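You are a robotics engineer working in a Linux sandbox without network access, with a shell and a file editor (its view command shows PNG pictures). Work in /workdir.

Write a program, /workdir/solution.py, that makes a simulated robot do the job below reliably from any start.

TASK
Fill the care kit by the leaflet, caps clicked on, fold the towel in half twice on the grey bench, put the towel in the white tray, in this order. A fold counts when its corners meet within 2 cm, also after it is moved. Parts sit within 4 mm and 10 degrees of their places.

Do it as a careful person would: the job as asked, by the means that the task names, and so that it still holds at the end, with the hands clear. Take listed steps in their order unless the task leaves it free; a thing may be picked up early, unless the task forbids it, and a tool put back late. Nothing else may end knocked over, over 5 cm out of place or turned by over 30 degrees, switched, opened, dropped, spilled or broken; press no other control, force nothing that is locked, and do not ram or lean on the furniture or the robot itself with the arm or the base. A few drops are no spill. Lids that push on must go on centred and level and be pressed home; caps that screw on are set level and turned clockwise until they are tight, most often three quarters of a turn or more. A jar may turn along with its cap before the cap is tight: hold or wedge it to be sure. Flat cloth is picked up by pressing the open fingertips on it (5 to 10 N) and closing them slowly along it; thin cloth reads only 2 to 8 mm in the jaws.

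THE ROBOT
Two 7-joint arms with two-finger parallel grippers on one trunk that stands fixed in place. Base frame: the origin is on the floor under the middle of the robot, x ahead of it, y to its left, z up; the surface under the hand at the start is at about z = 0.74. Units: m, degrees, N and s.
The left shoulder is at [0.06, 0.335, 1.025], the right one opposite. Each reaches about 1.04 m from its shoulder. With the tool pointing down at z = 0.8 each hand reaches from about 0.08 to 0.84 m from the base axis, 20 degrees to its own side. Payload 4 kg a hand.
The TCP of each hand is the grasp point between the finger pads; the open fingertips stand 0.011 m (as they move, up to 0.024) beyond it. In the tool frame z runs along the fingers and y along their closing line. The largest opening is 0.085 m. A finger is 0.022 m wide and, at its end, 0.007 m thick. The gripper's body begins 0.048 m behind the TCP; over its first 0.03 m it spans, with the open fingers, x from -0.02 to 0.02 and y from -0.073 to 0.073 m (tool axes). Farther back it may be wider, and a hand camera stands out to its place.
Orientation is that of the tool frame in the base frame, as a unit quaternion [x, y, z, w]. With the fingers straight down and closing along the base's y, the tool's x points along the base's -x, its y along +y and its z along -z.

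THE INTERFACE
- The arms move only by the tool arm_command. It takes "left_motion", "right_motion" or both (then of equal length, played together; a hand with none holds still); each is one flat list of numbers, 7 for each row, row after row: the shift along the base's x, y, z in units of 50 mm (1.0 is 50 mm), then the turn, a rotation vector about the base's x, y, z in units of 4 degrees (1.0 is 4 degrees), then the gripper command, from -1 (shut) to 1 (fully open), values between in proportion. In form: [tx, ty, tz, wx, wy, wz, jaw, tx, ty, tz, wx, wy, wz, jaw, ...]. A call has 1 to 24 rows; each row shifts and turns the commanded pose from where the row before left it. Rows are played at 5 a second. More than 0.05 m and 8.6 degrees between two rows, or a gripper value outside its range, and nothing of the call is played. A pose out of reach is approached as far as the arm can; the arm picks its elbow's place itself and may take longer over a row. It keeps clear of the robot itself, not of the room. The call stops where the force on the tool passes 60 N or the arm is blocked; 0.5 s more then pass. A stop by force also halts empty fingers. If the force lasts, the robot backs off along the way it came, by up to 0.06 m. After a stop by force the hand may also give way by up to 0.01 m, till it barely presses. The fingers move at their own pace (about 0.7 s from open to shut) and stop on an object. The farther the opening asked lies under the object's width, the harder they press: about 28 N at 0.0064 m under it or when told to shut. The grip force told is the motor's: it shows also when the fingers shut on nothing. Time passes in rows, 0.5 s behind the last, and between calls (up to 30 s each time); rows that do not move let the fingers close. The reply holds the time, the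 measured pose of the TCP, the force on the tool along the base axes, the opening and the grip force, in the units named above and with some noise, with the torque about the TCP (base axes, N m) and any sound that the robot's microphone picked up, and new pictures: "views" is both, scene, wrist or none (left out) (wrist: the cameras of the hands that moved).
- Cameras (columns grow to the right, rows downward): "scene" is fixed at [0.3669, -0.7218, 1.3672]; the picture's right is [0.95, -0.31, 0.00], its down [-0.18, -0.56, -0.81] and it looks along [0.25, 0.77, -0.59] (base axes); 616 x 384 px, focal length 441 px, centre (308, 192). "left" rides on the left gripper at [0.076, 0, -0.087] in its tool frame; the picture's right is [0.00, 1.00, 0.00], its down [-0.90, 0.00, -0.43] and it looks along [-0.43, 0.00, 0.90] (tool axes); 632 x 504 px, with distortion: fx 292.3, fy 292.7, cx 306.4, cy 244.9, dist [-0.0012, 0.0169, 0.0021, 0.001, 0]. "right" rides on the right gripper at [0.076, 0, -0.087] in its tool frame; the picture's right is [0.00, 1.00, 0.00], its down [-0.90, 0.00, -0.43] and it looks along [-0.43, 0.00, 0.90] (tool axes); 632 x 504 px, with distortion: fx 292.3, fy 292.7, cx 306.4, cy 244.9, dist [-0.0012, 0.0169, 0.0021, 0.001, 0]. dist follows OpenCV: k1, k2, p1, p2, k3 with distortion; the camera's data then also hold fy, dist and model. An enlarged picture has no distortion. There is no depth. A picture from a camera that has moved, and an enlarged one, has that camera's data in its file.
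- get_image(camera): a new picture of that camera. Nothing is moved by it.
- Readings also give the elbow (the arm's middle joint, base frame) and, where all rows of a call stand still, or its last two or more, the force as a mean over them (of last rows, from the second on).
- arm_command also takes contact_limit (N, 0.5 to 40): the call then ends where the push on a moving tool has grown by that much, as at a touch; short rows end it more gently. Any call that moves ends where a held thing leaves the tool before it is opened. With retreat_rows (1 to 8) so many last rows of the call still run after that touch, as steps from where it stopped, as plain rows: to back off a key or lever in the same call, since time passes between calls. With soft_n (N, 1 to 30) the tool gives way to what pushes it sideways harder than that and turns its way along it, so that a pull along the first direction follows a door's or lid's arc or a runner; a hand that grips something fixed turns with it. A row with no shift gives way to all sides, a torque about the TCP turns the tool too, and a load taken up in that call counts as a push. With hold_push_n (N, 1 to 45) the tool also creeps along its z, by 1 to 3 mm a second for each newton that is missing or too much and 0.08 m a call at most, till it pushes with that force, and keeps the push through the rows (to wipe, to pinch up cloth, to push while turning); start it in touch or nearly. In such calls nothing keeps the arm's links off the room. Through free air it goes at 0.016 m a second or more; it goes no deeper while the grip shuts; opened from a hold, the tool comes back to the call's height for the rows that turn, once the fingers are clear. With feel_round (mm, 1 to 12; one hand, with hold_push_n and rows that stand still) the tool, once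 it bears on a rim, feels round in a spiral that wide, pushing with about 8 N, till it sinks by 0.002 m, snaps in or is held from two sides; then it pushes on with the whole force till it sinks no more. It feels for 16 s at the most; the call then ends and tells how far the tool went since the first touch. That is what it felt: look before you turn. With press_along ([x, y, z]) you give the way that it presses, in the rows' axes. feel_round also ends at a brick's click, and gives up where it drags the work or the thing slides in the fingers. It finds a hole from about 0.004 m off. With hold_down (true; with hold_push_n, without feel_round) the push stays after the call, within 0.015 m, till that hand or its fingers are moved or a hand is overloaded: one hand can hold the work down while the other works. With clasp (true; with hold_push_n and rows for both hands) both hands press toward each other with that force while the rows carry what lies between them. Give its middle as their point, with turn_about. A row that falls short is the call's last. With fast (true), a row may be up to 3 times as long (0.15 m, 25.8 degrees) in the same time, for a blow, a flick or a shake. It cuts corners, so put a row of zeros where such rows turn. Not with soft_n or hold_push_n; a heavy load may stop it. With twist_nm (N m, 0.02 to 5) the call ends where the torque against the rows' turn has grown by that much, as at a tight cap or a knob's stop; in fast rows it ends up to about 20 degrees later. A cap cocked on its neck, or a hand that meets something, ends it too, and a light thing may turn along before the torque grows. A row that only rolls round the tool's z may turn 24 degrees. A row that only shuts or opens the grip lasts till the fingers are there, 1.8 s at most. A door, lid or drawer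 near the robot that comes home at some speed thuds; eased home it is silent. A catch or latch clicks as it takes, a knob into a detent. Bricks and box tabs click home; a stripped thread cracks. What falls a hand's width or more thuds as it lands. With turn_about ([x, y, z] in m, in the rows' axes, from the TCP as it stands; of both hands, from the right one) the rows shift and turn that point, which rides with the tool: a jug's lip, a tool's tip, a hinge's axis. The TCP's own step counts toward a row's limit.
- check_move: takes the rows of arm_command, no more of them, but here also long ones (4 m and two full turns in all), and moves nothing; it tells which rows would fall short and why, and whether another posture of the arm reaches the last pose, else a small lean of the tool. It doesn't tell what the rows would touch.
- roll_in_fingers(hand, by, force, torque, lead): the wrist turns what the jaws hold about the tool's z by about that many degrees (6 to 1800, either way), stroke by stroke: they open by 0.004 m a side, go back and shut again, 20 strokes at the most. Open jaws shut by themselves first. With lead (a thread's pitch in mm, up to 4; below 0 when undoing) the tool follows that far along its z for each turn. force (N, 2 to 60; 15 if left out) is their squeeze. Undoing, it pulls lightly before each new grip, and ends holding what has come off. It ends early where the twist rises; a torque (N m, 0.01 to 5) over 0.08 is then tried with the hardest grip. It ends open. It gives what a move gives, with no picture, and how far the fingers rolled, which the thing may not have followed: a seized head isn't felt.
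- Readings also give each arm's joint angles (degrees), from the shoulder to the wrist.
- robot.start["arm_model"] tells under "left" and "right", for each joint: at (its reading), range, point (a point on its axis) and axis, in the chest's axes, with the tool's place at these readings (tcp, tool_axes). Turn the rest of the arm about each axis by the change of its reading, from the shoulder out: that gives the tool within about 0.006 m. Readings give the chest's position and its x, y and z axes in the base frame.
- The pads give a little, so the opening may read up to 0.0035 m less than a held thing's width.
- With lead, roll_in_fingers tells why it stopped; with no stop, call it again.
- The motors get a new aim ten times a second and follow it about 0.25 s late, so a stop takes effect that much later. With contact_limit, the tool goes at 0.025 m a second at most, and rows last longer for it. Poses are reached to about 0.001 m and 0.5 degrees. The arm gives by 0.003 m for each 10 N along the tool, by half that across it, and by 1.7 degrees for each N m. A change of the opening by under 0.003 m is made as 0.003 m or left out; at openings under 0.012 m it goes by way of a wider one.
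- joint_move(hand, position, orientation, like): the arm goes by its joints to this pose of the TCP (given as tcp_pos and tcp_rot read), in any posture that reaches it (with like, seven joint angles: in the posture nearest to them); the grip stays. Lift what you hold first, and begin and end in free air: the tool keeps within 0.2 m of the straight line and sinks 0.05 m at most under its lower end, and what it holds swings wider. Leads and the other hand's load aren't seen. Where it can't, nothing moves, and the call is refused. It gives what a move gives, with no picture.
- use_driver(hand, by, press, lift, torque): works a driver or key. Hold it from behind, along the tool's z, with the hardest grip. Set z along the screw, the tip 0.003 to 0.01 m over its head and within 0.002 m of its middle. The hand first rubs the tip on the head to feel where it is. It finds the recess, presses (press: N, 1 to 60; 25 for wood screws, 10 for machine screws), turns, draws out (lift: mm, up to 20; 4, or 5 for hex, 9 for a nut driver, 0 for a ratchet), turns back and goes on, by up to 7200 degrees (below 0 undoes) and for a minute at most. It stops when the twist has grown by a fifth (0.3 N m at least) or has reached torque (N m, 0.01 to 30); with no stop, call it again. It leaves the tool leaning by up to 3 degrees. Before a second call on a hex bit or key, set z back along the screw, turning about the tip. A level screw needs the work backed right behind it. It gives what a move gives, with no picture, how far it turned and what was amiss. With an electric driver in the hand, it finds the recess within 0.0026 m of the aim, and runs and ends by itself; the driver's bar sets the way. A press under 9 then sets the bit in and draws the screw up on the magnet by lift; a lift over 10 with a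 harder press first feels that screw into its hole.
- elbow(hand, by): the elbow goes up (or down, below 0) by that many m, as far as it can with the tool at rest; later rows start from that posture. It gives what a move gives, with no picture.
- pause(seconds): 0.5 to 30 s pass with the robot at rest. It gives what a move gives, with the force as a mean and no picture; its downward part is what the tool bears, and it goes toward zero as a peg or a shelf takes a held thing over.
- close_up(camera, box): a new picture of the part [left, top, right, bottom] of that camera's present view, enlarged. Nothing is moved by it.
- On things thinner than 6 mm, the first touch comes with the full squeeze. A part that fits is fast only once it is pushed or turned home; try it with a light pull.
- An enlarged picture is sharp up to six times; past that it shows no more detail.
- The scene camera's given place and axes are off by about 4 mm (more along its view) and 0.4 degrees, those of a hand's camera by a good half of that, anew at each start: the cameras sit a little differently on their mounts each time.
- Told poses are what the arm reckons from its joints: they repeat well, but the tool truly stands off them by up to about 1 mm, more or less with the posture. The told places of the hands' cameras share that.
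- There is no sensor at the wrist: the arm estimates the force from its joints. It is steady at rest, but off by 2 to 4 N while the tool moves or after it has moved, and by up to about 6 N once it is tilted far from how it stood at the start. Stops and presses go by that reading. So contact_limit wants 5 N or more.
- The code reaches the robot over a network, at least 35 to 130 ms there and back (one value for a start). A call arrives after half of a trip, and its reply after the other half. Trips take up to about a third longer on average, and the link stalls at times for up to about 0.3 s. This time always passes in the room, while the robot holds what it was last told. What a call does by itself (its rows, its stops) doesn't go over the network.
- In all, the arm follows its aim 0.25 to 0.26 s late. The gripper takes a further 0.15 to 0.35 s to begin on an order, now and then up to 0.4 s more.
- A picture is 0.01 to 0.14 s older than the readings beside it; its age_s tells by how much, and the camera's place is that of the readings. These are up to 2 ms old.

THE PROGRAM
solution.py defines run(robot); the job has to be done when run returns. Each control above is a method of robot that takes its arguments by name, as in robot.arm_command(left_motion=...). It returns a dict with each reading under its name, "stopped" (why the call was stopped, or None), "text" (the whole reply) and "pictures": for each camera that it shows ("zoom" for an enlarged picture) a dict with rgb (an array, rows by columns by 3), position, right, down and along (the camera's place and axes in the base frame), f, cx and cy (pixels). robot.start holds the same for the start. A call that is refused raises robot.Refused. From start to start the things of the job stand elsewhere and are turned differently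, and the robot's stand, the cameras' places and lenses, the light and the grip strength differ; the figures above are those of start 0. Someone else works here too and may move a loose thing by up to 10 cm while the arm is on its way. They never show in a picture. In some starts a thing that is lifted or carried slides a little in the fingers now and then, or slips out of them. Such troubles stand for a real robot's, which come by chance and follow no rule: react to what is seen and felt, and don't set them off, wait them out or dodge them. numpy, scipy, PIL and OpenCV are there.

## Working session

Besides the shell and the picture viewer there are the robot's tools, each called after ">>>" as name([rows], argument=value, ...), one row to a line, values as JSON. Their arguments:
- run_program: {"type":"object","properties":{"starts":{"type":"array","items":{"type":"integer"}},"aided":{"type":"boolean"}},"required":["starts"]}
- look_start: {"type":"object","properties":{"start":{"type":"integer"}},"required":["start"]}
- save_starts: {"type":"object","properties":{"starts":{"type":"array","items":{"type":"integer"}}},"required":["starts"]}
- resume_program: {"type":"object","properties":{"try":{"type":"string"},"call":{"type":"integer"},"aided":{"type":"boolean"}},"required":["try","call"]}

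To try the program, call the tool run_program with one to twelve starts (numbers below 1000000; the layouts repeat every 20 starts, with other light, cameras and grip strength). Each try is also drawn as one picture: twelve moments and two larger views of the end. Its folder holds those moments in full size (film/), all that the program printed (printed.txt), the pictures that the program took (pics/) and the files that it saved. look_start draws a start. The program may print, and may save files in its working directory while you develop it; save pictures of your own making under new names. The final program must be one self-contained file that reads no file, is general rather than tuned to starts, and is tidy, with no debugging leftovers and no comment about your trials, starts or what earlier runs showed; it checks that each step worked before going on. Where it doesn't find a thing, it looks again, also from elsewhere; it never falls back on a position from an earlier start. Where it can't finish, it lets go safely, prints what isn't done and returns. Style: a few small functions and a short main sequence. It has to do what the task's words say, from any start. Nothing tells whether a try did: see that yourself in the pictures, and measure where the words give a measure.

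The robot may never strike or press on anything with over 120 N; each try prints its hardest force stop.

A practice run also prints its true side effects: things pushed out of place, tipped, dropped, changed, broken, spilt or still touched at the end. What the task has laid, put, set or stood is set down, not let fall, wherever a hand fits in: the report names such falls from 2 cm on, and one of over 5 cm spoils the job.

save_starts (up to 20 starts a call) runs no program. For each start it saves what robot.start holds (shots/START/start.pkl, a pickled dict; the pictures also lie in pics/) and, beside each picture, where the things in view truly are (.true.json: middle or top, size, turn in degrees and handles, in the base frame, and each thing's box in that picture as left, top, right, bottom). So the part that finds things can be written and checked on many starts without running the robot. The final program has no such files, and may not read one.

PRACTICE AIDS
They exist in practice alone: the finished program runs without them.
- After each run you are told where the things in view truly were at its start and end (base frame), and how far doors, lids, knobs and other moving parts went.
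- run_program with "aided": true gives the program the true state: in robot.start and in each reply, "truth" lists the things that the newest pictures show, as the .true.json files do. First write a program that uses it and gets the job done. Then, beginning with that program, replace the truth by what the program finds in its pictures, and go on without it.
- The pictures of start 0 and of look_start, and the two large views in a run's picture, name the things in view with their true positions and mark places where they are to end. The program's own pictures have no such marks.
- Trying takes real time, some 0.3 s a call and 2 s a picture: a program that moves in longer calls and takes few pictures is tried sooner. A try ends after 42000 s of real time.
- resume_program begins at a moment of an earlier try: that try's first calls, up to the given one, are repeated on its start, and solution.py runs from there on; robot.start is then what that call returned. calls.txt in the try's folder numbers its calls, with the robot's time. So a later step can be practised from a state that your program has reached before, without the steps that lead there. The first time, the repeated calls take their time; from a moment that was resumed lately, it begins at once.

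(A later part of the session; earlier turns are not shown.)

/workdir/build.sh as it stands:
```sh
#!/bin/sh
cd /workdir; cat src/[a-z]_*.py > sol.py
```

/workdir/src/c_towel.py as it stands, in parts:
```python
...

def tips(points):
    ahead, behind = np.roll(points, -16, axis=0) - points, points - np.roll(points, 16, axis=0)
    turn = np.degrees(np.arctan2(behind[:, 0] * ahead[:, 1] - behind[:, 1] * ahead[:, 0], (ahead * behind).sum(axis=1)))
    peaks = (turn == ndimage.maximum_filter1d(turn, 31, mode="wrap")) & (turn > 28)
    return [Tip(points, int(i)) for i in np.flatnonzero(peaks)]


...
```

```bash
cd /workdir && cat src/b_kit.py
```

```text
# ---------------------------------------------------------------- the kit

BENCH_Z = 0.74
FLOOR_Z = BENCH_Z + 0.004
RIM_Z = BENCH_Z + 0.022
TRAY_HALF = np.array([0.100, 0.155])
FOAM_EDGE = 0.0422
INSIDE = TRAY_HALF - 0.0025
HOLE_Z = FLOOR_Z + 0.002
CLEAR_Z = FLOOR_Z + 0.108
HOVER_Z = CLEAR_Z + 0.025
JAW_PLAY = 0.014
HUES = {"red": 2, "orange": 28, "yellow": 50, "green": 124, "blue": -141, "purple": -87}


class Part:
    """A round part. Its shape is a list of rings (height, radius, colour up to the next ring), in mm.
    It goes into the foam hole at hole, in the tray's frame, or onto the part named by onto."""

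    def __init__(self, name, shape, grip, hole=None, onto=None, seat=0.0):
        self.name, self.onto = name, onto
        self.rings = np.array([ring[:2] for ring in shape]) / 1000
        self.colours = [ring[2] for ring in shape]
        self.mark = next(colour for colour in self.colours if colour in HUES)
        self.height = self.rings[-1, 0]
        self.grip, self.seat = grip / 1000, seat / 1000
        self.width = 2 * self.radius(self.grip)
        self.hole = None if hole is None else np.array(hole) / 1000

    def radius(self, above):
        """The largest radius from a height upward."""
        z, r = self.rings.T
        return max(np.interp(above, z, r), r[z >= above].max(initial=0.0)) if above < self.height else 0.0


def cap_shape(radius, height, colour):
    return [(0, radius, colour), (height - 1.3, radius, colour), (height, radius - 1.3, colour)]


PARTS = [
    Part("mist bottle", [(0, 15, "white"), (20, 15, "blue"), (46, 15, "white"), (50, 15, "white"), (55, 9.3, "white"),
                         (63, 9, "white"), (64, 6, "white"), (74, 5.6, "white")], 27, hole=(-64, 124.2)),
    Part("blower", [(0, 17.5, "black"), (20, 17.5, "black"), (30, 20.7, "black"), (40, 21, "black"), (50, 18.5, "black"),
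                    (58, 12.5, "black"), (63, 6, "red"), (92, 2, "red")], 30, hole=(0, 123.7)),
    Part("dropper", [(0, 11.5, "white"), (20, 11.5, "green"), (38, 11.5, "white"), (40, 11.5, "white"), (44, 6.5, "white"),
                     (50, 6.3, "white"), (53, 3.2, "white"), (60, 1.7, "white")], 22, hole=(64, 123.8)),
    Part("swab tube", [(0, 13, "yellow"), (24, 13, "yellow"), (52, 13, "white"), (62, 13, "white")], 32, hole=(64, 70.3)),
    Part("brush", [(0, 10, "purple"), (34, 10, "purple"), (36, 7.7, "white"), (42.5, 7.5, "white"), (43, 5.7, "black"),
                   (51, 6.4, "black"), (58, 4.2, "black")], 21, hole=(0, 68.3)),
    Part("grease pot", [(0, 16, "white"), (16, 16, "orange"), (25, 16, "white"), (27, 16, "white"), (28, 13.5, "white"),
                        (34, 13.3, "white")], 19, hole=(-64, 70.4)),
    Part("purple cap", cap_shape(10, 26, "purple"), 8, onto="brush", seat=36),
    Part("orange lid", cap_shape(16.5, 11, "orange"), 2.5, onto="grease pot", seat=28),
    Part("green cap", cap_shape(9, 20, "green"), 5, onto="dropper", seat=44),
    Part("blue cap", cap_shape(12, 24, "blue"), 7, onto="mist bottle", seat=54),
]
PART = {part.name: part for part in PARTS}


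def from_tray(tray, xy):
    """Base-frame places of points in the frame of a tray at (x, y, yaw); the foam is toward its +y."""
    xy = np.asarray(xy, float)
    return tray[:2] + xy[..., :1] * heading(tray[2]) + xy[..., 1:2] * heading(tray[2] + 90)


def to_tray(tray, xy):
    return (np.asarray(xy)[..., :2] - tray[:2]) @ np.array([heading(tray[2]), heading(tray[2] + 90)]).T


def foam_template(yaw, cell):
    """The foam with its holes and a margin round it, as a plan."""
    middle = (FOAM_EDGE + INSIDE[1]) / 2
    xy = to_tray(np.array([0.0, 0.0, yaw]), Plan((0, 0), 0.13, cell, 0.0).points)
    beyond = (np.abs(xy) - [INSIDE[0], INSIDE[1] - middle]).max(axis=-1)
    image = np.where(beyond < 0, 1.0, -1.0) * (beyond < 0.018)
    for part in PARTS:
        if part.hole is not None:
            image[np.linalg.norm(xy - part.hole + [0.0, middle], axis=-1) < part.rings[0, 1]] = 0.0
    return image.astype(np.float32), middle


def find_tray(picture):
    """The tray's (x, y, yaw) from its foam and rim, or None."""
    plan = Plan((0.55, -0.2), 0.7, 0.004, RIM_Z)
    rgb = balanced(picture, blur=1.5)
    foam = (np.abs(np.log(rgb[..., 2] / rgb[..., 0]) - 0.17) < 0.13) & (np.abs(rgb[..., 1] - 0.48) < 0.27)
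    foam = plan.draw(picture, foam.astype(np.float32) - 0.4) * in_view(picture, project(picture, plan.points))
    guesses = []
    for yaw in range(0, 180, 4):
        template, middle = foam_template(yaw, plan.cell)
        fit = cv2.matchTemplate(foam, template / np.abs(template).sum(), cv2.TM_CCORR)
        index = np.array(np.unravel_index(fit.argmax(), fit.shape)) + len(template) // 2
        guesses += [(fit.max(), (*plan.place(index) - middle * heading(y + 90), y)) for y in (yaw, yaw + 180)]
    fits = [fit_tray([picture], np.array(tray), np.zeros(6), 0.012) for _, tray in sorted(guesses)[-4:]]
    tray, _, share = max(fits, key=lambda fit: fit[2])
    return tray if share > 0.6 else None


def remounted(picture, mount):
    """The picture with its camera shifted and turned in its own axes."""
    axes = np.array([picture["right"], picture["down"], picture["along"]])
    right, down, along = Rotation.from_rotvec(mount[3:]).as_matrix().T @ axes
    return dict(picture, position=picture["position"] + mount[:3] @ axes, right=right, down=down, along=along)


def in_view(picture, pixels):
    """Which pixels lie in the picture and clear of the fingers."""
    rows, columns = picture["rgb"].shape[:2]
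    fingers = (pixels[..., 1] > picture["cy"] + 25) & ("dist" in picture)
    return (pixels > 2).all(axis=-1) & (pixels < [columns - 2, rows - 2]).all(axis=-1) & ~fingers


def tray_edges(picture, tray, reach):
    """Where the steps from dark to light at the rim and the foam are seen: model points, pixels and
    normals in m a pixel. Also how many of the model's points were in view."""
    xs, ys = np.linspace(-0.085, 0.085, 30), np.linspace(-0.14, 0.14, 50)
    foam_z = FLOOR_Z if to_tray(tray, picture["position"])[1] < FOAM_EDGE else RIM_Z
    model = np.array([(side * INSIDE[0], y, RIM_Z, side, 0) for side in (-1, 1) for y in ys]
                     + [(x, side * INSIDE[1], RIM_Z, 0, side) for side in (-1, 1) for x in xs]
                     + [(x, FOAM_EDGE, foam_z, 0, -1) for x in xs])
    points = at_height(from_tray(tray, model), model[:, 2])
    outward = at_height(from_tray(tray * [0, 0, 1], model[:, 3:]), 0.0)
    offsets = np.linspace(-reach, reach, 41)
    lines = project(picture, points[:, None] + offsets[:, None] * outward[:, None])
    rise = np.gradient(sample(cv2.GaussianBlur(picture["rgb"].mean(axis=2), (0, 0), 0.7), lines), offsets, axis=1)
    peak = rise.argmax(axis=1)
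    weight = np.maximum(rise - 0.5 * rise.max(axis=1, keepdims=True), 0) * (np.abs(offsets - offsets[peak, None]) < 0.0015)
    found = points + outward * (weight @ offsets / (weight.sum(axis=1) + 1e-9))[:, None]
    pixels = project(picture, found)
    tangent = project(picture, found + 0.001 * np.cross(outward, UP)) - pixels
    scale = np.linalg.norm(found - picture["position"], axis=1) / picture["f"] / (np.linalg.norm(tangent, axis=1) + 1e-9)
    visible = in_view(picture, lines).all(axis=1)
    seen = visible & (peak > 1) & (peak < 39) & (rise.max(axis=1) > 12 * np.percentile(picture["rgb"][::8, ::8], 80))
    return model[seen, :3], pixels[seen], (tangent[:, ::-1] * [-1, 1] * scale[:, None])[seen], visible.sum()


def fit_tray(pictures, tray, mount, reach):
    """The tray's pose, the camera's mounting error (refined only from several pictures),
    and the share of the edges in view that agree with them."""
    steps = np.diag([0.001, 0.001, 0.4, 0.001, 0.001, 0.001, 0.003, 0.003, 0.003])[:9 if len(pictures) > 1 else 3]
    state = np.r_[tray, mount]
    for width in (reach, max(reach / 2, 0.003), 0.003, 0.002):
        edges = [tray_edges(remounted(picture, state[3:]), state[:3], width) for picture in pictures]

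        def gaps(trial):
            return 1000 * np.concatenate([
                ((project(remounted(picture, trial[3:]), at_height(from_tray(trial, model), model[:, 2])) - pixels) * normals).sum(axis=1)
                for picture, (model, pixels, normals, _) in zip(pictures, edges)])

        def misfit(change):
            trial, soft = state + change @ steps, 200 * width
            return np.r_[soft * np.arctan(gaps(trial) / soft), 0.2 * change[:3], 500 * trial[3:6], 400 * trial[6:]]

        state = state + least_squares(misfit, np.zeros(len(steps)), max_nfev=15).x @ steps
    return state[:3], state[3:], np.sum(np.abs(gaps(state)) < 1.5) / (sum(edge[3] for edge in edges) + 15)


def colour_maps(picture):
    """For each colour's name, how much each pixel looks like it, from 0 to 1."""
    rgb = np.log(balanced(picture, blur=0.6))
    warm, lime = rgb[..., 0] - rgb[..., 1:].mean(axis=-1), 0.866 * (rgb[..., 1] - rgb[..., 2])
    hue = np.degrees(np.arctan2(lime, warm))
    vivid = np.clip((np.hypot(warm, lime) - 0.15) / 0.1, 0, 1)
    dark = np.clip((-0.75 - rgb.max(axis=-1)) / 0.3, 0, 1)
    maps = {name: vivid * np.exp(-(wrap(hue - own) / 18) ** 4) for name, own in HUES.items()}
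    return dict(maps, black=dark, white=(1 - vivid) * (1 - dark))


def likeness(part, picture, feet):
    """For each foot place, how well the part's colours fit there (up to 1), and whether it is in view."""
    if "maps" not in picture:
        picture["maps"] = colour_maps(picture)
    maps = picture["maps"]
    sight = picture["position"] - feet - part.height / 2 * UP
    sight /= np.linalg.norm(sight, axis=1, keepdims=True)
    facing = np.arctan2(sight[:, 1], sight[:, 0])[:, None]

    def seen(colour, z, r, angles):
        turn = facing + np.radians(angles)
        points = feet[:, None] + np.stack([r * np.cos(turn), r * np.sin(turn), np.full(turn.shape, z)], axis=-1)
        return sample(maps[colour], project(picture, points)).mean(axis=1)

    sums = {colour: np.zeros((2, len(feet))) for colour in part.colours}
    rings = np.vstack([part.rings, [part.height, 0.0]])
    for colour, low, high in zip(part.colours, rings, rings[1:]):
        area = np.maximum((high - low)[0] * np.linalg.norm(sight[:, :2], axis=1) - (high - low)[1] * sight[:, 2], 0.0)
        for share in (0.25, 0.75):
            sums[colour] += [area * seen(colour, *(low + share * (high - low)), [-50, -20, 20, 50]), area]
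    score = np.prod([(0.1 + 0.9 * total / (area + 1e-5)) ** (0.5 if colour == "white" else 1)
                     for colour, (total, area) in sums.items()], axis=0)
    z = part.rings[part.colours.index(part.mark), 0]
    around = seen(part.mark, z, part.radius(z) + 0.005, [-90, -45, 0, 45, 90]) * 0.7
    around += seen(part.mark, part.height, part.radius(z) + 0.005, [-135, 135, 180]) * 0.3
    return score * (1 - around), in_view(picture, project(picture, feet + part.height / 2 * UP))


def edge_field(image, soft):
    """Edges as vectors of doubled direction, so that their polarity does not count."""
    image = cv2.GaussianBlur(image.astype(np.float32), (0, 0), 1.5)
    gy, gx = np.gradient(image, axis=(0, 1))
    field = np.stack([(gx * gx - gy * gy).sum(axis=-1), (2 * gx * gy).sum(axis=-1)], axis=-1)
    size = np.sqrt(np.linalg.norm(field, axis=-1, keepdims=True))
    return field / (size * (size + soft) + 1e-9)


def fit_part(part, picture, foot, axes=((1, 0, 0), (0, 1, 0)), reach=0.006):
    """The foot's place, shifted along two axes till the part's outline lies on the picture's edges,
    and how strong those edges are (up to 1)."""
    turn = np.radians(np.arange(0, 360, 7.5))
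    hidden = RIM_Z - HOLE_Z if foot[2] == HOLE_Z else 0.0
    rings = np.array([at_height(r * np.stack([np.cos(turn), np.sin(turn)], axis=1), max(z, hidden)) for z, r in part.rings])
    middle = part.height * 0.6 * UP
    pixel = np.linalg.norm(foot + middle - picture["position"]) / picture["f"] / 3
    for margin in (int(reach / pixel), 5):
        circles = project(picture, foot + rings)
        corner = np.floor(circles.min(axis=(0, 1))) - 4
        size = np.minimum(3 * (np.ceil(circles.max(axis=(0, 1))) + 4 - corner), 900).astype(int)
        drawing = np.zeros((size[1], size[0], 8), np.float32)
        for k, colour in enumerate(part.colours):
            hull = cv2.convexHull(np.round(((circles[k:k + 2].reshape(-1, 2) - corner) * 3 - 0.5) * 16).astype(np.int32))
            drawing[cv2.fillConvexPoly(np.zeros(size[::-1], np.uint8), hull, 1, shift=4) > 0] = np.eye(8)[part.colours.index(colour)]
        template = edge_field(drawing, 1.0)
        grid = (np.moveaxis(np.indices(size + 2 * margin), 0, -1).transpose(1, 0, 2) - margin + 0.5) / 3 + corner
        fit = cv2.matchTemplate(edge_field(sample(np.sqrt(picture["rgb"].astype(np.float32)), grid), 0.25), template, cv2.TM_CCORR)
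        peak = np.array(np.unravel_index(fit.argmax(), fit.shape))
        near = np.linalg.norm(np.moveaxis(np.indices(fit.shape), 0, -1) - peak, axis=-1) < 4
        shift = (np.array(ndimage.center_of_mass(near * np.maximum(fit - 0.85 * fit.max(), 1e-9)))[::-1] - margin) / 3
        slopes = (project(picture, foot + middle + 0.001 * np.array(axes)) - project(picture, foot + middle)) / 0.001
        foot = foot + np.linalg.solve(slopes.T, shift) @ np.array(axes)
    return foot, fit.max() / np.linalg.norm(template, axis=-1).sum()


def find_part(part, pictures, tray, others):
    """Where the part stands in or round the tray, clear of the other parts' feet, or None."""
    feet = Plan(tray[:2], 0.29, 0.003, BENCH_Z).points.reshape(-1, 3)
    within = to_tray(tray, feet)
    feet[:, 2] = np.select([(np.abs(within) > TRAY_HALF).any(axis=1), within[:, 1] < FOAM_EDGE], [BENCH_Z, FLOOR_Z], RIM_Z)
    if part.hole is not None:
        feet[np.linalg.norm(within - part.hole, axis=1) < 0.004, 2] = HOLE_Z
    for foot in others:
        feet = feet[np.linalg.norm(feet[:, :2] - foot[:2], axis=1) > part.width / 2 + 0.008]
    scores, seen = np.transpose([np.hstack([likeness(part, picture, some) for some in np.array_split(feet, 3)])
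                                 for picture in pictures], (1, 0, 2))
    score = (scores * seen).sum(axis=0) / np.maximum(seen.sum(axis=0), (len(pictures) + 1) / 2)
    found = []
    for _ in range(3):
        k = score.argmax()
        fits = [fit_part(part, picture, feet[k]) for picture, visible in zip(pictures, seen[:, k]) if visible]
        if fits:
            foot, edges = max(fits, key=lambda fit: fit[1])
            found.append((score[k] * edges ** 2, foot))
        score[np.linalg.norm(feet - feet[k], axis=1) < 0.015] = 0.0
    worth, foot = max(found, key=lambda f: f[0], default=(0.0, None))
    print("  found", part.name, [round(float(f[0]), 3) for f in found])
    return foot if worth > 0.03 else None


def see_part(part, picture, foot, **options):
    """The foot's exact place if the part stands about there, else None."""
    foot, edges = fit_part(part, picture, foot, **options)
    like, visible = likeness(part, picture, foot[None])
    print("  see", part.name, round(float(edges), 2), round(float(like[0]), 2))
    return foot if edges > 0.25 and like[0] > 0.15 else None


def grip_pose(part, foot, yaw, tilt):
    """The pose that grips a standing part, with the hand tilted toward its camera by tilt degrees."""
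    p = pose(foot, yaw, tilt * heading(yaw), part.width + JAW_PLAY)
    low_corner = 0.011 * abs(np.sin(np.radians(tilt)))
    return changed(p, (part.grip + low_corner) * UP - finger_length(part.width) * rotation(p).apply(UP))


def hand_gaps(xy, grip, opening, posts):
    """For each box of a hand turned as in grip: how far above the fingertips it begins, and its level
    distance to each post (x, y, top, radius) when the fingertips stand at xy."""
    half, axes = opening / 2, np.array([-heading(grip[3]), heading(grip[3] + 90)])
    slope = np.sin(np.radians(-grip[4:6] @ axes[0]))
    d = (posts[:, :2] - xy[..., None, :2]) @ axes.T
    for rise, out, *size in ((0.0, 0.0, 0.011, half + 0.008), (0.022, 0.0, 0.014, half + 0.018), (0.036, 0.0, 0.02, half + 0.031),
                             (0.06, 0.0, 0.02, 0.068), (0.078, 0.0, 0.05, 0.068), (0.078, 0.06, 0.05, 0.068)):
        beyond = np.abs(d - [out + (rise + 0.01) * slope, 0.0]) - size
        yield rise - out * slope - (size[0] - 0.011) * abs(slope), np.linalg.norm(np.maximum(beyond, 0.0), axis=-1) - posts[:, 3]


def low_route(part, hand, grip, source, target, posts):
    """Places for a held part's foot that lead from over source, where the hand's pose is grip,
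    to over target as low as the posts allow."""
    plan = Plan((source + target) / 2, np.linalg.norm(source - target) / 2 + 0.03, 0.005, source[2])
    reach = np.linalg.norm(plan.points[..., None, :2] - posts[:, :2], axis=-1) - posts[:, 3] - part.radius(0.0)
    needed = np.max([np.where(gap < 0.009, posts[:, 2] - rise - part.grip, RIM_Z).max(axis=-1, initial=RIM_Z)
                     for rise, gap in [(-part.grip, reach), *hand_gaps(plan.points, grip, part.width, posts)]], axis=0) + 0.006
    length = stretch(hand, grip, at_height(plan.points, needed) - source)
    awkward = (length < ARM_FOLDED) | (length > ARM_REACH)
    corners = plan.points[::2, ::2].reshape(-1, 3)[:, :2]
    heights, costs = [], 0.0
    for end in (source, target):
        cells = tuple(np.moveaxis(np.round(plan.index(np.linspace(end[:2], corners, 50))).astype(int), -1, 0))
        heights.append(needed[cells].max(axis=0))
        costs += (np.linalg.norm(corners - end[:2], axis=1) + 0.02) * (heights[-1] - FLOOR_Z) + awkward[cells].sum(axis=0)
    k = np.argmin(costs)
    return [at_height(xy, z[k]) for xy, z in zip((source, corners[k], corners[k], target), np.repeat(heights, 2, axis=0))]


class Kit:
    """Fills the kit with the right hand."""

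    def __init__(self, arms):
        self.arms, self.hand = arms, "right"
        self.mount = np.zeros(6)
        self.tray = None
        self.loose = {}
        self.placed = {}
        self.grip, self.offset = None, np.zeros(3)

    def go(self, *poses, **options):
        return self.arms.go(self.hand, *[within_reach(self.hand, p) for p in poses], **options)

    def look(self, *poses, **options):
        """Move, and return the hand's picture from there."""
        self.go(*poses, rest=1, views="wrist", **options)
        return remounted(self.arms.reply["pictures"][self.hand], self.mount)

    def rise(self, z):
        here = self.arms.pose[self.hand]
        if here[2] < z - 0.01:
            self.go(changed(here, z=min(here[2] + 0.04, z)), changed(here, z=z), step=0.03)

    def views_round(self, tray, distance):
        """Pictures of a place from three sides, then of both ends of the tray from low down."""
        hand, opening = self.hand, self.arms.pose[self.hand][6]
        yaws = easy_yaw(hand, tray) + np.array([-95, 0, 95])
        if self.arms.pose[hand][3] > yaws[1]:
            yaws = yaws[::-1]
        poses = [view_pose(hand, at_height(from_tray(tray, [0.0, y]), RIM_Z), distance, yaw, lean, 16, opening)
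                 for yaw, y, lean in zip(yaws, (0.0, -0.04, 0.0), (-10, -4, -10))]
        poses += [pose(at_height(from_tray(tray, [0.0, y]), HOVER_Z + distance - 0.3), yaw, opening=opening)
                  for yaw, y in ((yaws[2], -0.1), (yaws[2], 0.1), (yaws[1], 0.1))]
        self.rise(CLEAR_Z + 0.1)
        for p in poses:
            self.look(p, step=0.05)
            yield self.arms.reply["pictures"][hand]

    def survey_tray(self):
        """Find the tray, and measure it and the camera's mounting in pictures from all round it."""
        pictures = list(self.arms.reply.get("pictures", {}).values())[::-1]
        searches = [np.array([x, y, 0.0]) for x, y in ((0.5, -0.3), (0.45, 0.0), (0.45, -0.55))]
        for _ in range(6):
            found = next((tray for tray in map(find_tray, pictures) if tray is not None), None)
            guess = self.tray if found is None else found
            if guess is None and not searches:
                break
            pictures = list(self.views_round(searches.pop(0), 0.42) if guess is None else self.views_round(guess, 0.32))
            self.tray = None
            if guess is not None:
                tray, mount, share = fit_tray(pictures, guess, self.mount, 0.012)
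                print("survey", tray.round(4).tolist(), (mount * 1000).round(1), round(share, 2))
                if share > 0.7:
                    self.tray, self.mount = tray, mount
                    return [remounted(picture, mount) for picture in pictures[:3]]
        raise Failed("the tray was not found")

    def survey(self):
        """Find the tray and every part that is not yet in its place."""
        pictures = self.survey_tray()
        self.loose = {}
        for part in sorted(PARTS, key=lambda p: (p.name != "orange lid", p.onto is not None)):
            if part.name not in self.placed:
                foot = find_part(part, pictures, self.tray, self.feet().values())
                if foot is not None:
                    self.loose[part.name] = foot

    def feet(self):
        return dict(self.loose, **{name: at_height(from_tray(self.tray, p), p[2]) for name, p in self.placed.items()})

    def place_of(self, part):
        if part.onto:
            return self.feet()[part.onto] + part.seat * UP
        return at_height(from_tray(self.tray, part.hole), HOLE_Z)

    def follow_tray(self, picture):
        """Measure the tray anew. False if it is no longer where it was."""
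        tray, _, share = fit_tray([picture], self.tray, np.zeros(6), 0.005)
        print("  tray", ((tray - self.tray) * [1000, 1000, 1]).round(1), round(share, 2))
        if share > 0.5:
            self.tray = tray
        return share > 0.5

    def posts(self, *without):
        """The parts as upright posts: x, y, top and radius."""
        return np.array([(*foot[:2], foot[2] + z, PART[name].radius(z - 0.005))
                         for name, foot in self.feet().items() if name not in without
                         for z in np.arange(PART[name].height, 0.0, -0.005)]).reshape(-1, 4)

    def choose_grip(self, part, source, target):
        """The yaw and tilt that reach both places and keep the hand clearest of the walls and the other parts."""
        wall = [(x, y) for x in np.linspace(-1, 1, 41) for y in (-1, 1, FOAM_EDGE / INSIDE[1])]
        wall += [(x, y) for x in (-1, 1) for y in np.linspace(-1, 1, 61)]
        posts = np.vstack([self.posts(part.name, part.onto), [(*xy, RIM_Z - 0.003, 0.0) for xy in from_tray(self.tray, wall * INSIDE)]])
        way = np.linspace(0.0, target - source, 6)
        way = np.vstack([way, way + 0.08 * UP])
        choices = []
        for yaw in easy_yaw(self.hand, source) + np.arange(-120, 121, 4.0):
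            for tilt in sorted(range(-21, 22, 3), key=abs):
                grip = grip_pose(part, source, yaw, tilt)
                length = stretch(self.hand, grip, way)
                strain = max(ARM_FOLDED + 0.006 - length.min(), length.max() + 0.004 - ARM_REACH, 0.0)
                if strain == 0.0:
                    break
            gap = min(gap[posts[:, 2] > foot[2] + part.grip + rise - 0.003].min(initial=0.012)
                      for foot in (source, target) for rise, gap in hand_gaps(foot, grip, grip[6], posts))
            choices.append((gap - 10 * strain - 3e-4 * abs(tilt) - 1e-5 * abs(yaw - self.arms.pose[self.hand][3]), yaw, tilt))
        print("  grip", np.round(max(choices), 4).tolist())
        return max(choices)[1:]

    def holds(self, part):
        return abs(self.arms.width(self.hand) - part.width) < 0.004

    def holding(self, foot):
        """The pose that has the held part's foot at a place."""
        return np.r_[foot - rotation(self.grip).apply(self.offset), self.grip[3:]]

    def pick(self, part):
        """Look at the part from above and again between the fingers, then grip it. Returns its place."""
        foot = self.loose[part.name]
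        turn = self.choose_grip(part, foot, self.place_of(part))
        self.rise(HOVER_Z)
        foot = see_part(part, self.look(changed(grip_pose(part, foot, *turn), z=HOVER_Z), step=0.05), foot)
        if foot is None:
            return None
        grip = grip_pose(part, foot, *turn)
        self.go(changed(grip, 0.05 * UP), step=0.03)
        picture = self.look(grip, step=0.01, contact_limit=10)
        foot = None if self.arms.reply["stopped"] else see_part(part, picture, foot, reach=0.004)
        if foot is None:
            return None
        self.grip = changed(grip, opening=part.width - 0.007)
        self.go(self.grip)
        self.offset = rotation(grip).inv().apply(foot - self.arms.position(self.hand)) * [1, 0, 1]
        return foot if self.holds(part) else None

    def carry(self, part, source, target):
        """Take the held part from over one place to over another. Returns the picture from there."""
        route = low_route(part, self.hand, self.holding(source), source, target, self.posts(part.name))
        print("  route", [round(float(p[2] - FLOOR_Z), 3) for p in route[1:3]])
        return self.look(*map(self.holding, route), step=0.02)

    def aim(self, part, picture):
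        """Where the held part's foot has to go, by the picture from just over its place; None if
        the part is askew in the fingers or the place is not there."""
        turn = rotation(self.arms.pose[self.hand])
        held = self.arms.position(self.hand) + turn.apply(self.offset)
        seen = see_part(part, picture, held, axes=(turn.apply([0, 1, 0]), UP), reach=0.01)
        if seen is None or not self.follow_tray(picture):
            return None
        target = self.place_of(part)
        if part.onto:
            base = see_part(PART[part.onto], picture, self.feet()[part.onto], reach=0.003)
            target = target if base is None else base + part.seat * UP
        print("  aim", (turn.inv().apply([seen - held, target - self.place_of(part)]) * 1000).round(1).tolist())
        self.note(part, target - seen)
        return target - (seen - held) * [1, 1, seen[2] < held[2] - 0.003]

    def note(self, part, shift):
        pass

    def lower(self, goal, force, step=0.004):
        """Go down to a touch. Returns how far above the goal that was."""
        self.go(changed(goal, -0.006 * UP), step=step, contact_limit=force)
        return self.arms.position(self.hand)[2] - goal[2]

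    def snapped(self):
        return "snap" in self.arms.reply["text"]

    def put(self, part, target):
        """Lower the held part into its hole or onto its neck. Returns whether it went home."""
        goal = self.holding(target)
        self.go(changed(goal, z=self.arms.pose[self.hand][2]))
        above = self.lower(goal, 7)
        print("  above", round(above, 4))
        if above > 0.006:
            self.go(self.arms.pose[self.hand], rest=2, hold_push_n=8, feel_round=4, press_along=[0.0, 0.0, -1.0])
            self.arms.sync(self.hand)
            print("  felt")
        if part.onto and not self.snapped():
            self.lower(changed(self.arms.pose[self.hand], z=goal[2] - 0.008), 15, 0.002)
        return self.snapped() or not part.onto

    def release(self, part):
        """Let go and go up. Returns the picture from there."""
        self.go(changed(self.arms.pose[self.hand], opening=part.width + JAW_PLAY))
        here = self.arms.pose[self.hand]
        return self.look(changed(here, 0.04 * UP), changed(here, z=HOVER_Z), step=0.03)

    def press(self, part):
        """Press a cap home with the shut fingertips. Returns whether it clicked."""
        top = within_reach(self.hand, pose(self.place_of(part) + (part.height + finger_length(0.0)) * UP, self.grip[3], opening=0.0))
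        top[:2] -= finger_length(0.0) * rotation(top).apply(UP)[:2]
        self.go(changed(top, z=HOVER_Z), rest=1)
        self.go(changed(top, 0.015 * UP), step=0.02)
        for force in (30, 40):
            self.lower(changed(top, -0.025 * UP), force, 0.003)
            if self.snapped():
                break
        clicked = self.snapped()
        self.rise(HOVER_Z)
        return clicked

    def fit(self, part):
        """One try at bringing a part to its place, checked by eye."""
        source = self.pick(part)
        if source is None:
            self.release(part)
            return False
        picture = self.carry(part, source, self.place_of(part))
        target = self.aim(part, picture) if self.holds(part) else None
        if target is None:
            if self.holds(part):
                self.carry(part, self.place_of(part), source)
                self.lower(self.holding(source), 7)
            self.release(part)
            return False
        del self.loose[part.name]
        home = self.put(part, target)
        picture = self.release(part)
        self.follow_tray(picture)
        foot = see_part(part, picture, self.place_of(part))
        if foot is None or np.linalg.norm(foot - self.place_of(part)) > 0.004 or not (home or self.press(part)):
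            return False
        self.placed[part.name] = np.r_[to_tray(self.tray, foot), foot[2]]
        return True

    def fill(self):
        self.survey()
        for part in PARTS:
            for _ in range(4):
                print(part.name)
                if part.name in self.loose and self.fit(part):
                    break
                self.survey()
            else:
                raise Failed(f"the {part.name} is not in its place")
```

```bash
cd /workdir && python3 - <<'E'
s=open('src/c_towel.py').read()
s=s.replace('''def tips(points):
    ahead,''','''def tips(points):
    if points is None or len(points) < 100:
        return []
    ahead,''')
open('src/c_towel.py','w').write(s)
E
./build.sh && python3 fake.py 1 2>&1 | tail -8 | cut -c1-200; python3 fake.py 18 2>&1 | tail -2 | cut -c1-200
```

```text
laid       t147.4 real1 stop=None |l [0.42, 0.45, 1.05] F[0.0, 0.0, 0.0] w85.0 |r [0.51, 0.137, 0.777] F[0.0, 0.0, 0.0] w3.0
      [[596, 22, 2], [560, 118, 1], [413, 60, 2], [461, -16, 1]] 0.29 0.838
open       t148.3 real1 stop=None |l [0.42, 0.45, 1.05] F[0.0, 0.0, 0.0] w85.0 |r [0.51, 0.137, 0.777] F[0.0, 0.0, 0.0] w50.0
      [[596, 22, 2], [560, 118, 1], [413, 60, 2], [461, -16, 1]] 0.29 0.838
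end area 0.0241 t152.3 real1 stop=None |l [0.418, 0.106, 1.092] F[0.0, 0.0, 0.0] w85.0 |r [0.48, -0.274, 1.02] F[0.0, 0.0, 0.0] w85.0
      [[596, 22, 2], [560, 118, 1], [413, 60, 2], [461, -16, 1]] 0.29 0.838
[([0.418, -0.031], 98, 0.36), ([0.631, 0.039], 83, 0.28), ([0.579, 0.147], 81, 0.26), ([0.387, 0.047], 103, 0.59)]
calls 63 t 152.30000000000007
[([0.359, 0.124], 80, 0.2), ([0.531, 0.12], 121, 0.06), ([0.565, 0.15], 77, 0.58), ([0.404, 0.28], 94, 0.41)]
calls 63 t 157.50000000000003
```

>>> run_program(starts=[1,4,8,15,18,2], aided=true)

```text
start 1: the program ran to its end; ended at 175 s after 73 calls; force stops 0; side effects: none; picture: runs/019_start1/film.png
truly, at the start (base frame, m): white tray middle [0.536, -0.372, 0.751], turned 1.0 degrees; lens mist bottle middle [0.596, -0.367, 0.781], turned 1.0 degrees; black dust blower middle [0.482, -0.37, 0.79], turned 1.0 degrees; anti-fog dropper middle [0.477, -0.431, 0.774], turned 1.0 degrees; seal grease pot middle [0.537, -0.43, 0.761], turned 1.0 degrees; purple lens brush middle [0.597, -0.429, 0.773], turned 1.0 degrees; yellow swab tube middle [0.543, -0.368, 0.775], turned 1.0 degrees; blue mist cap middle [0.471, -0.487, 0.756], turned 0.0 degrees; green dropper cap middle [0.605, -0.485, 0.754], turned 0.0 degrees; orange grease lid middle [0.518, -0.486, 0.749], turned 0.0 degrees; purple brush cap middle [0.565, -0.486, 0.757], turned 0.0 degrees; towel middle [0.494, 0.056, 0.768], its own corners [[0.596, 0.022, 0.742], [0.56, 0.118, 0.741], [0.413, 0.06, 0.742], [0.461, -0.016, 0.741]], 29% lying open; grey bench top [0.648, -0.286, 0.74], turned 90.0 degrees; white tray top [0.536, -0.427, 0.744], turned 1.0 degrees; care kit leaflet middle [0.771, -0.203, 0.873],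 turned -91.0 degrees
truly, at the end (base frame, m): white tray middle [0.536, -0.372, 0.751], turned 1.0 degrees; lens mist bottle middle [0.596, -0.367, 0.781], turned 1.0 degrees; black dust blower middle [0.482, -0.37, 0.79], turned 1.0 degrees; anti-fog dropper middle [0.477, -0.431, 0.774], turned 1.0 degrees; seal grease pot middle [0.537, -0.43, 0.761], turned 1.0 degrees; purple lens brush middle [0.597, -0.429, 0.773], turned 1.0 degrees; yellow swab tube middle [0.543, -0.368, 0.775], turned 1.0 degrees; blue mist cap middle [0.471, -0.487, 0.756], turned 0.0 degrees; green dropper cap middle [0.605, -0.485, 0.754], turned 0.0 degrees; orange grease lid middle [0.518, -0.486, 0.749], turned 0.0 degrees; purple brush cap middle [0.565, -0.486, 0.757], turned 0.0 degrees; towel middle [0.445, 0.101, 0.747], its own corners [[0.374, 0.028, 0.741], [0.379, 0.049, 0.741], [0.364, 0.056, 0.764], [0.369, 0.034, 0.748]], 27% lying open; grey bench top [0.648, -0.286, 0.74], turned 90.0 degrees; white tray top [0.536, -0.427, 0.744], turned 1.0 degrees; care kit leaflet middle [0.771, -0.203, 0.873], turned -91.0 degrees

start 4: the program ran to its end; ended at 177 s after 63 calls; force stops 0; side effects: none; picture: runs/019_start4/film.png
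truly, at the start (base frame, m): white tray middle [0.471, -0.333, 0.751], turned -21.0 degrees; lens mist bottle middle [0.529, -0.351, 0.781], turned -21.0 degrees; black dust blower middle [0.421, -0.312, 0.79], turned -21.0 degrees; anti-fog dropper middle [0.394, -0.365, 0.774], turned -21.0 degrees; seal grease pot middle [0.45, -0.387, 0.761], turned -21.0 degrees; purple lens brush middle [0.506, -0.409, 0.773], turned -21.0 degrees; yellow swab tube middle [0.479, -0.332, 0.775], turned -21.0 degrees; blue mist cap middle [0.369, -0.415, 0.756], turned -21.0 degrees; green dropper cap middle [0.494, -0.464, 0.754], turned -21.0 degrees; orange grease lid middle [0.412, -0.432, 0.749], turned -21.0 degrees; purple brush cap middle [0.456, -0.449, 0.757], turned -21.0 degrees; towel middle [0.496, 0.055, 0.766], its own corners [[0.594, 0.018, 0.742], [0.575, 0.106, 0.741], [0.416, 0.062, 0.742], [0.464, -0.017, 0.741]], 29% lying open; grey bench top [0.698, -0.286, 0.74], turned 90.0 degrees; white tray top [0.451, -0.384, 0.744], turned -21.0 degrees
truly, at the end (base frame, m): white tray middle [0.471, -0.333, 0.751], turned -21.0 degrees; lens mist bottle middle [0.529, -0.351, 0.781], turned -21.0 degrees; black dust blower middle [0.421, -0.312, 0.79], turned -21.0 degrees; anti-fog dropper middle [0.394, -0.365, 0.774], turned -21.0 degrees; seal grease pot middle [0.45, -0.387, 0.761], turned -21.0 degrees; purple lens brush middle [0.506, -0.409, 0.773], turned -21.0 degrees; yellow swab tube middle [0.479, -0.332, 0.775], turned -21.0 degrees; blue mist cap middle [0.369, -0.415, 0.756], turned -21.0 degrees; green dropper cap middle [0.494, -0.464, 0.754], turned -21.0 degrees; orange grease lid middle [0.412, -0.432, 0.749], turned -21.0 degrees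; purple brush cap middle [0.456, -0.449, 0.757], turned -21.0 degrees; towel middle [0.523, 0.106, 0.749], its own corners [[0.546, 0.024, 0.741], [0.429, 0.032, 0.755], [0.405, 0.081, 0.741], [0.454, 0.141, 0.747]], 35% lying open; grey bench top [0.698, -0.286, 0.74], turned 90.0 degrees; white tray top [0.451, -0.384, 0.744], turned -21.0 degrees; care kit leaflet middle [0.824, -0.148, 0.873], turned -85.0 degrees

start 8: the program ran to its end; ended at 156 s after 64 calls; force stops 0; side effects: none; picture: runs/019_start8/film.png
truly, at the start (base frame, m): white tray middle [0.346, -0.428, 0.751], turned -10.0 degrees; lens mist bottle middle [0.406, -0.434, 0.781], turned -10.0 degrees; black dust blower middle [0.293, -0.417, 0.79], turned -10.0 degrees; anti-fog dropper middle [0.277, -0.475, 0.774], turned -10.0 degrees; seal grease pot middle [0.336, -0.485, 0.761], turned -10.0 degrees; purple lens brush middle [0.395, -0.495, 0.773], turned -10.0 degrees; yellow swab tube middle [0.353, -0.425, 0.775], turned -10.0 degrees; blue mist cap middle [0.261, -0.529, 0.756], turned -10.0 degrees; green dropper cap middle [0.393, -0.552, 0.754], turned -10.0 degrees; orange grease lid middle [0.308, -0.537, 0.749], turned -10.0 degrees; purple brush cap middle [0.354, -0.545, 0.757], turned -10.0 degrees; towel middle [0.402, 0.022, 0.769], its own corners [[0.505, -0.005, 0.744], [0.477, 0.084, 0.741], [0.321, 0.021, 0.742], [0.375, -0.054, 0.741]], 29% lying open; grey bench top [0.598, -0.336, 0.74], turned 90.0 degrees; white tray top [0.336, -0.482, 0.744], turned -10.0 degrees; care kit leaflet middle [0.722, -0.206, 0.873], turned -85.0 degrees
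truly, at the end (base frame, m): white tray middle [0.346, -0.428, 0.751], turned -10.0 degrees; lens mist bottle middle [0.406, -0.434, 0.781], turned -10.0 degrees; black dust blower middle [0.293, -0.417, 0.79], turned -10.0 degrees; anti-fog dropper middle [0.277, -0.475, 0.774], turned -10.0 degrees; seal grease pot middle [0.336, -0.485, 0.761], turned -10.0 degrees; purple lens brush middle [0.395, -0.495, 0.773], turned -10.0 degrees; yellow swab tube middle [0.353, -0.425, 0.775], turned -10.0 degrees; blue mist cap middle [0.261, -0.529, 0.756], turned -10.0 degrees; green dropper cap middle [0.393, -0.552, 0.754], turned -10.0 degrees; orange grease lid middle [0.308, -0.537, 0.749], turned -10.0 degrees; purple brush cap middle [0.354, -0.545, 0.757], turned -10.0 degrees; towel middle [0.44, 0.033, 0.752], its own corners [[0.553, -0.043, 0.744], [0.386, -0.062, 0.741], [0.425, 0.068, 0.753], [0.5, -0.028, 0.742]], 29% lying open; grey bench top [0.598, -0.336, 0.74], turned 90.0 degrees; white tray top [0.336, -0.482, 0.744], turned -10.0 degrees; care kit leaflet middle [0.724, -0.206, 0.873], turned -85.0 degrees

start 15: the program ran to its end; ended at 172 s after 74 calls; force stops 0; side effects: none; picture: runs/019_start15/film.png
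truly, at the start (base frame, m): white tray middle [0.511, -0.341, 0.751], turned -175.0 degrees; lens mist bottle middle [0.452, -0.35, 0.781], turned -175.0 degrees; black dust blower middle [0.565, -0.338, 0.79], turned -175.0 degrees; anti-fog dropper middle [0.566, -0.278, 0.774], turned -175.0 degrees; seal grease pot middle [0.506, -0.283, 0.761], turned -175.0 degrees; purple lens brush middle [0.447, -0.288, 0.773], turned -175.0 degrees; yellow swab tube middle [0.504, -0.345, 0.775], turned -175.0 degrees; blue mist cap middle [0.568, -0.222, 0.756], turned -175.0 degrees; green dropper cap middle [0.434, -0.233, 0.754], turned -175.0 degrees; orange grease lid middle [0.521, -0.226, 0.749], turned -175.0 degrees; purple brush cap middle [0.474, -0.229, 0.757], turned -175.0 degrees; towel middle [0.483, 0.056, 0.769], its own corners [[0.567, -0.013, 0.741], [0.558, 0.096, 0.741], [0.41, 0.082, 0.742], [0.431, 0.009, 0.741]], 29% lying open; grey bench top [0.648, -0.336, 0.74], turned 90.0 degrees; white tray top [0.507, -0.286, 0.744], turned -175.0 degrees; care kit leaflet middle [0.773, -0.239, 0.873], turned -85.0 degrees
truly, at the end (base frame, m): white tray middle [0.511, -0.341, 0.751], turned -175.0 degrees; lens mist bottle middle [0.452, -0.35, 0.781], turned -175.0 degrees; black dust blower middle [0.565, -0.338, 0.79], turned -175.0 degrees; anti-fog dropper middle [0.566, -0.278, 0.774], turned -175.0 degrees; seal grease pot middle [0.506, -0.283, 0.761], turned -175.0 degrees; purple lens brush middle [0.447, -0.288, 0.773], turned -175.0 degrees; yellow swab tube middle [0.504, -0.345, 0.775], turned -175.0 degrees; blue mist cap middle [0.568, -0.222, 0.756], turned -175.0 degrees; green dropper cap middle [0.434, -0.233, 0.754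], turned -175.0 degrees; orange grease lid middle [0.521, -0.226, 0.749], turned -175.0 degrees; purple brush cap middle [0.474, -0.229, 0.757], turned -175.0 degrees; towel middle [0.504, 0.043, 0.754], its own corners [[0.579, -0.013, 0.741], [0.45, -0.009, 0.741], [0.491, 0.038, 0.762], [0.574, -0.049, 0.741]], 33% lying open; grey bench top [0.648, -0.336, 0.74], turned 90.0 degrees; white tray top [0.507, -0.286, 0.744], turned -175.0 degrees; care kit leaflet middle [0.773, -0.239, 0.873], turned -85.0 degrees

start 18: the program ran to its end; ended at 169 s after 72 calls; force stops 0; side effects: none; picture: runs/019_start18/film.png
truly, at the start (base frame, m): white tray middle [0.531, -0.253, 0.751], turned -8.0 degrees; lens mist bottle middle [0.591, -0.258, 0.781], turned -8.0 degrees; black dust blower middle [0.478, -0.243, 0.79], turned -8.0 degrees; anti-fog dropper middle [0.463, -0.301, 0.774], turned -8.0 degrees; seal grease pot middle [0.523, -0.31, 0.761], turned -8.0 degrees; purple lens brush middle [0.582, -0.319, 0.773], turned -8.0 degrees; yellow swab tube middle [0.539, -0.25, 0.775], turned -8.0 degrees; blue mist cap middle [0.449, -0.356, 0.756], turned -8.0 degrees; green dropper cap middle [0.582, -0.376, 0.754], turned -8.0 degrees; orange grease lid middle [0.495, -0.363, 0.749], turned -8.0 degrees; purple brush cap middle [0.542, -0.37, 0.757], turned -8.0 degrees; towel middle [0.437, 0.196, 0.77], its own corners [[0.532, 0.142, 0.745], [0.509, 0.238, 0.741], [0.358, 0.21, 0.742], [0.391, 0.128, 0.741]], 29% lying open; grey bench top [0.648, -0.186, 0.74], turned 90.0 degrees; white tray top [0.523, -0.307, 0.744], turned -8.0 degrees; care kit leaflet middle [0.773, -0.064, 0.873], turned -88.0 degrees; teal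 t-shirt middle [0.658, -0.706, 0.772], its own corners (two of the hem, then the upper outer ends) [[0.643, -0.62, 0.742], [0.661, -0.697, 0.741], [0.559, -0.754, 0.741], [0.732, -0.649, 0.741]], the middle of its top edge [0.63, -0.796, 0.742], 21% lying open
truly, at the end (base frame, m): white tray middle [0.531, -0.253, 0.751], turned -8.0 degrees; lens mist bottle middle [0.591, -0.258, 0.781], turned -8.0 degrees; black dust blower middle [0.478, -0.243, 0.79], turned -8.0 degrees; anti-fog dropper middle [0.463, -0.301, 0.774], turned -8.0 degrees; seal grease pot middle [0.523, -0.31, 0.761], turned -8.0 degrees; purple lens brush middle [0.582, -0.319, 0.773], turned -8.0 degrees; yellow swab tube middle [0.539, -0.25, 0.775], turned -8.0 degrees; blue mist cap middle [0.449, -0.356, 0.756], turned -8.0 degrees; green dropper cap middle [0.582, -0.376, 0.754], turned -8.0 degrees; orange grease lid middle [0.495, -0.363, 0.749], turned -8.0 degrees; purple brush cap middle [0.542, -0.37, 0.757], turned -8.0 degrees; towel middle [0.472, 0.183, 0.756], its own corners [[0.462, 0.252, 0.745], [0.417, 0.24, 0.747], [0.428, 0.096, 0.754], [0.549, 0.163, 0.741]], 25% lying open; grey bench top [0.648, -0.186, 0.74], turned 90.0 degrees; white tray top [0.523, -0.307, 0.744], turned -8.0 degrees; care kit leaflet middle [0.773, -0.064, 0.873], turned -88.0 degrees

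start 2: the program ran to its end; ended at 206 s after 73 calls; force stops 0; side effects: none; picture: runs/019_start2/film.png
truly, at the start (base frame, m): white tray middle [0.555, -0.325, 0.751], turned 172.0 degrees; lens mist bottle middle [0.495, -0.321, 0.781], turned 172.0 degrees; black dust blower middle [0.608, -0.335, 0.79], turned 172.0 degrees; anti-fog dropper middle [0.622, -0.276, 0.774], turned 172.0 degrees; seal grease pot middle [0.563, -0.268, 0.761], turned 172.0 degrees; purple lens brush middle [0.503, -0.26, 0.773], turned 172.0 degrees; yellow swab tube middle [0.547, -0.328, 0.775], turned 172.0 degrees; blue mist cap middle [0.635, -0.221, 0.756], turned 172.0 degrees; green dropper cap middle [0.503, -0.203, 0.754], turned 172.0 degrees; orange grease lid middle [0.589, -0.215, 0.749], turned 172.0 degrees; purple brush cap middle [0.542, -0.209, 0.757], turned 172.0 degrees; towel middle [0.534, 0.06, 0.769], its own corners [[0.62, -0.006, 0.744], [0.615, 0.103, 0.741], [0.46, 0.092, 0.742], [0.479, 0.002, 0.741]], 28% lying open; grey bench top [0.698, -0.336, 0.74], turned 90.0 degrees; white tray top [0.562, -0.271, 0.744], turned 172.0 degrees; care kit leaflet middle [0.823, -0.236, 0.873], turned -90.0 degrees
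truly, at the end (base frame, m): white tray middle [0.555, -0.325, 0.751], turned 172.0 degrees; lens mist bottle middle [0.495, -0.321, 0.781], turned 172.0 degrees; black dust blower middle [0.608, -0.335, 0.79], turned 172.0 degrees; anti-fog dropper middle [0.622, -0.276, 0.774], turned 172.0 degrees; seal grease pot middle [0.563, -0.268, 0.761], turned 172.0 degrees; purple lens brush middle [0.503, -0.26, 0.773], turned 172.0 degrees; yellow swab tube middle [0.547, -0.328, 0.775], turned 172.0 degrees; blue mist cap middle [0.635, -0.221, 0.756], turned 172.0 degrees; green dropper cap middle [0.503, -0.203, 0.754], turned 172.0 degrees; orange grease lid middle [0.589, -0.215, 0.749], turned 172.0 degrees; purple brush cap middle [0.542, -0.209, 0.757], turned 172.0 degrees; towel middle [0.45, 0.055, 0.751], its own corners [[0.493, 0.02, 0.759], [0.492, -0.026, 0.747], [0.559, 0.005, 0.741], [0.381, 0.005, 0.741]], 28% lying open; grey bench top [0.698, -0.336, 0.74], turned 90.0 degrees; white tray top [0.562, -0.271, 0.744], turned 172.0 degrees; care kit leaflet middle [0.823, -0.236, 0.873], turned -90.0 degrees
```

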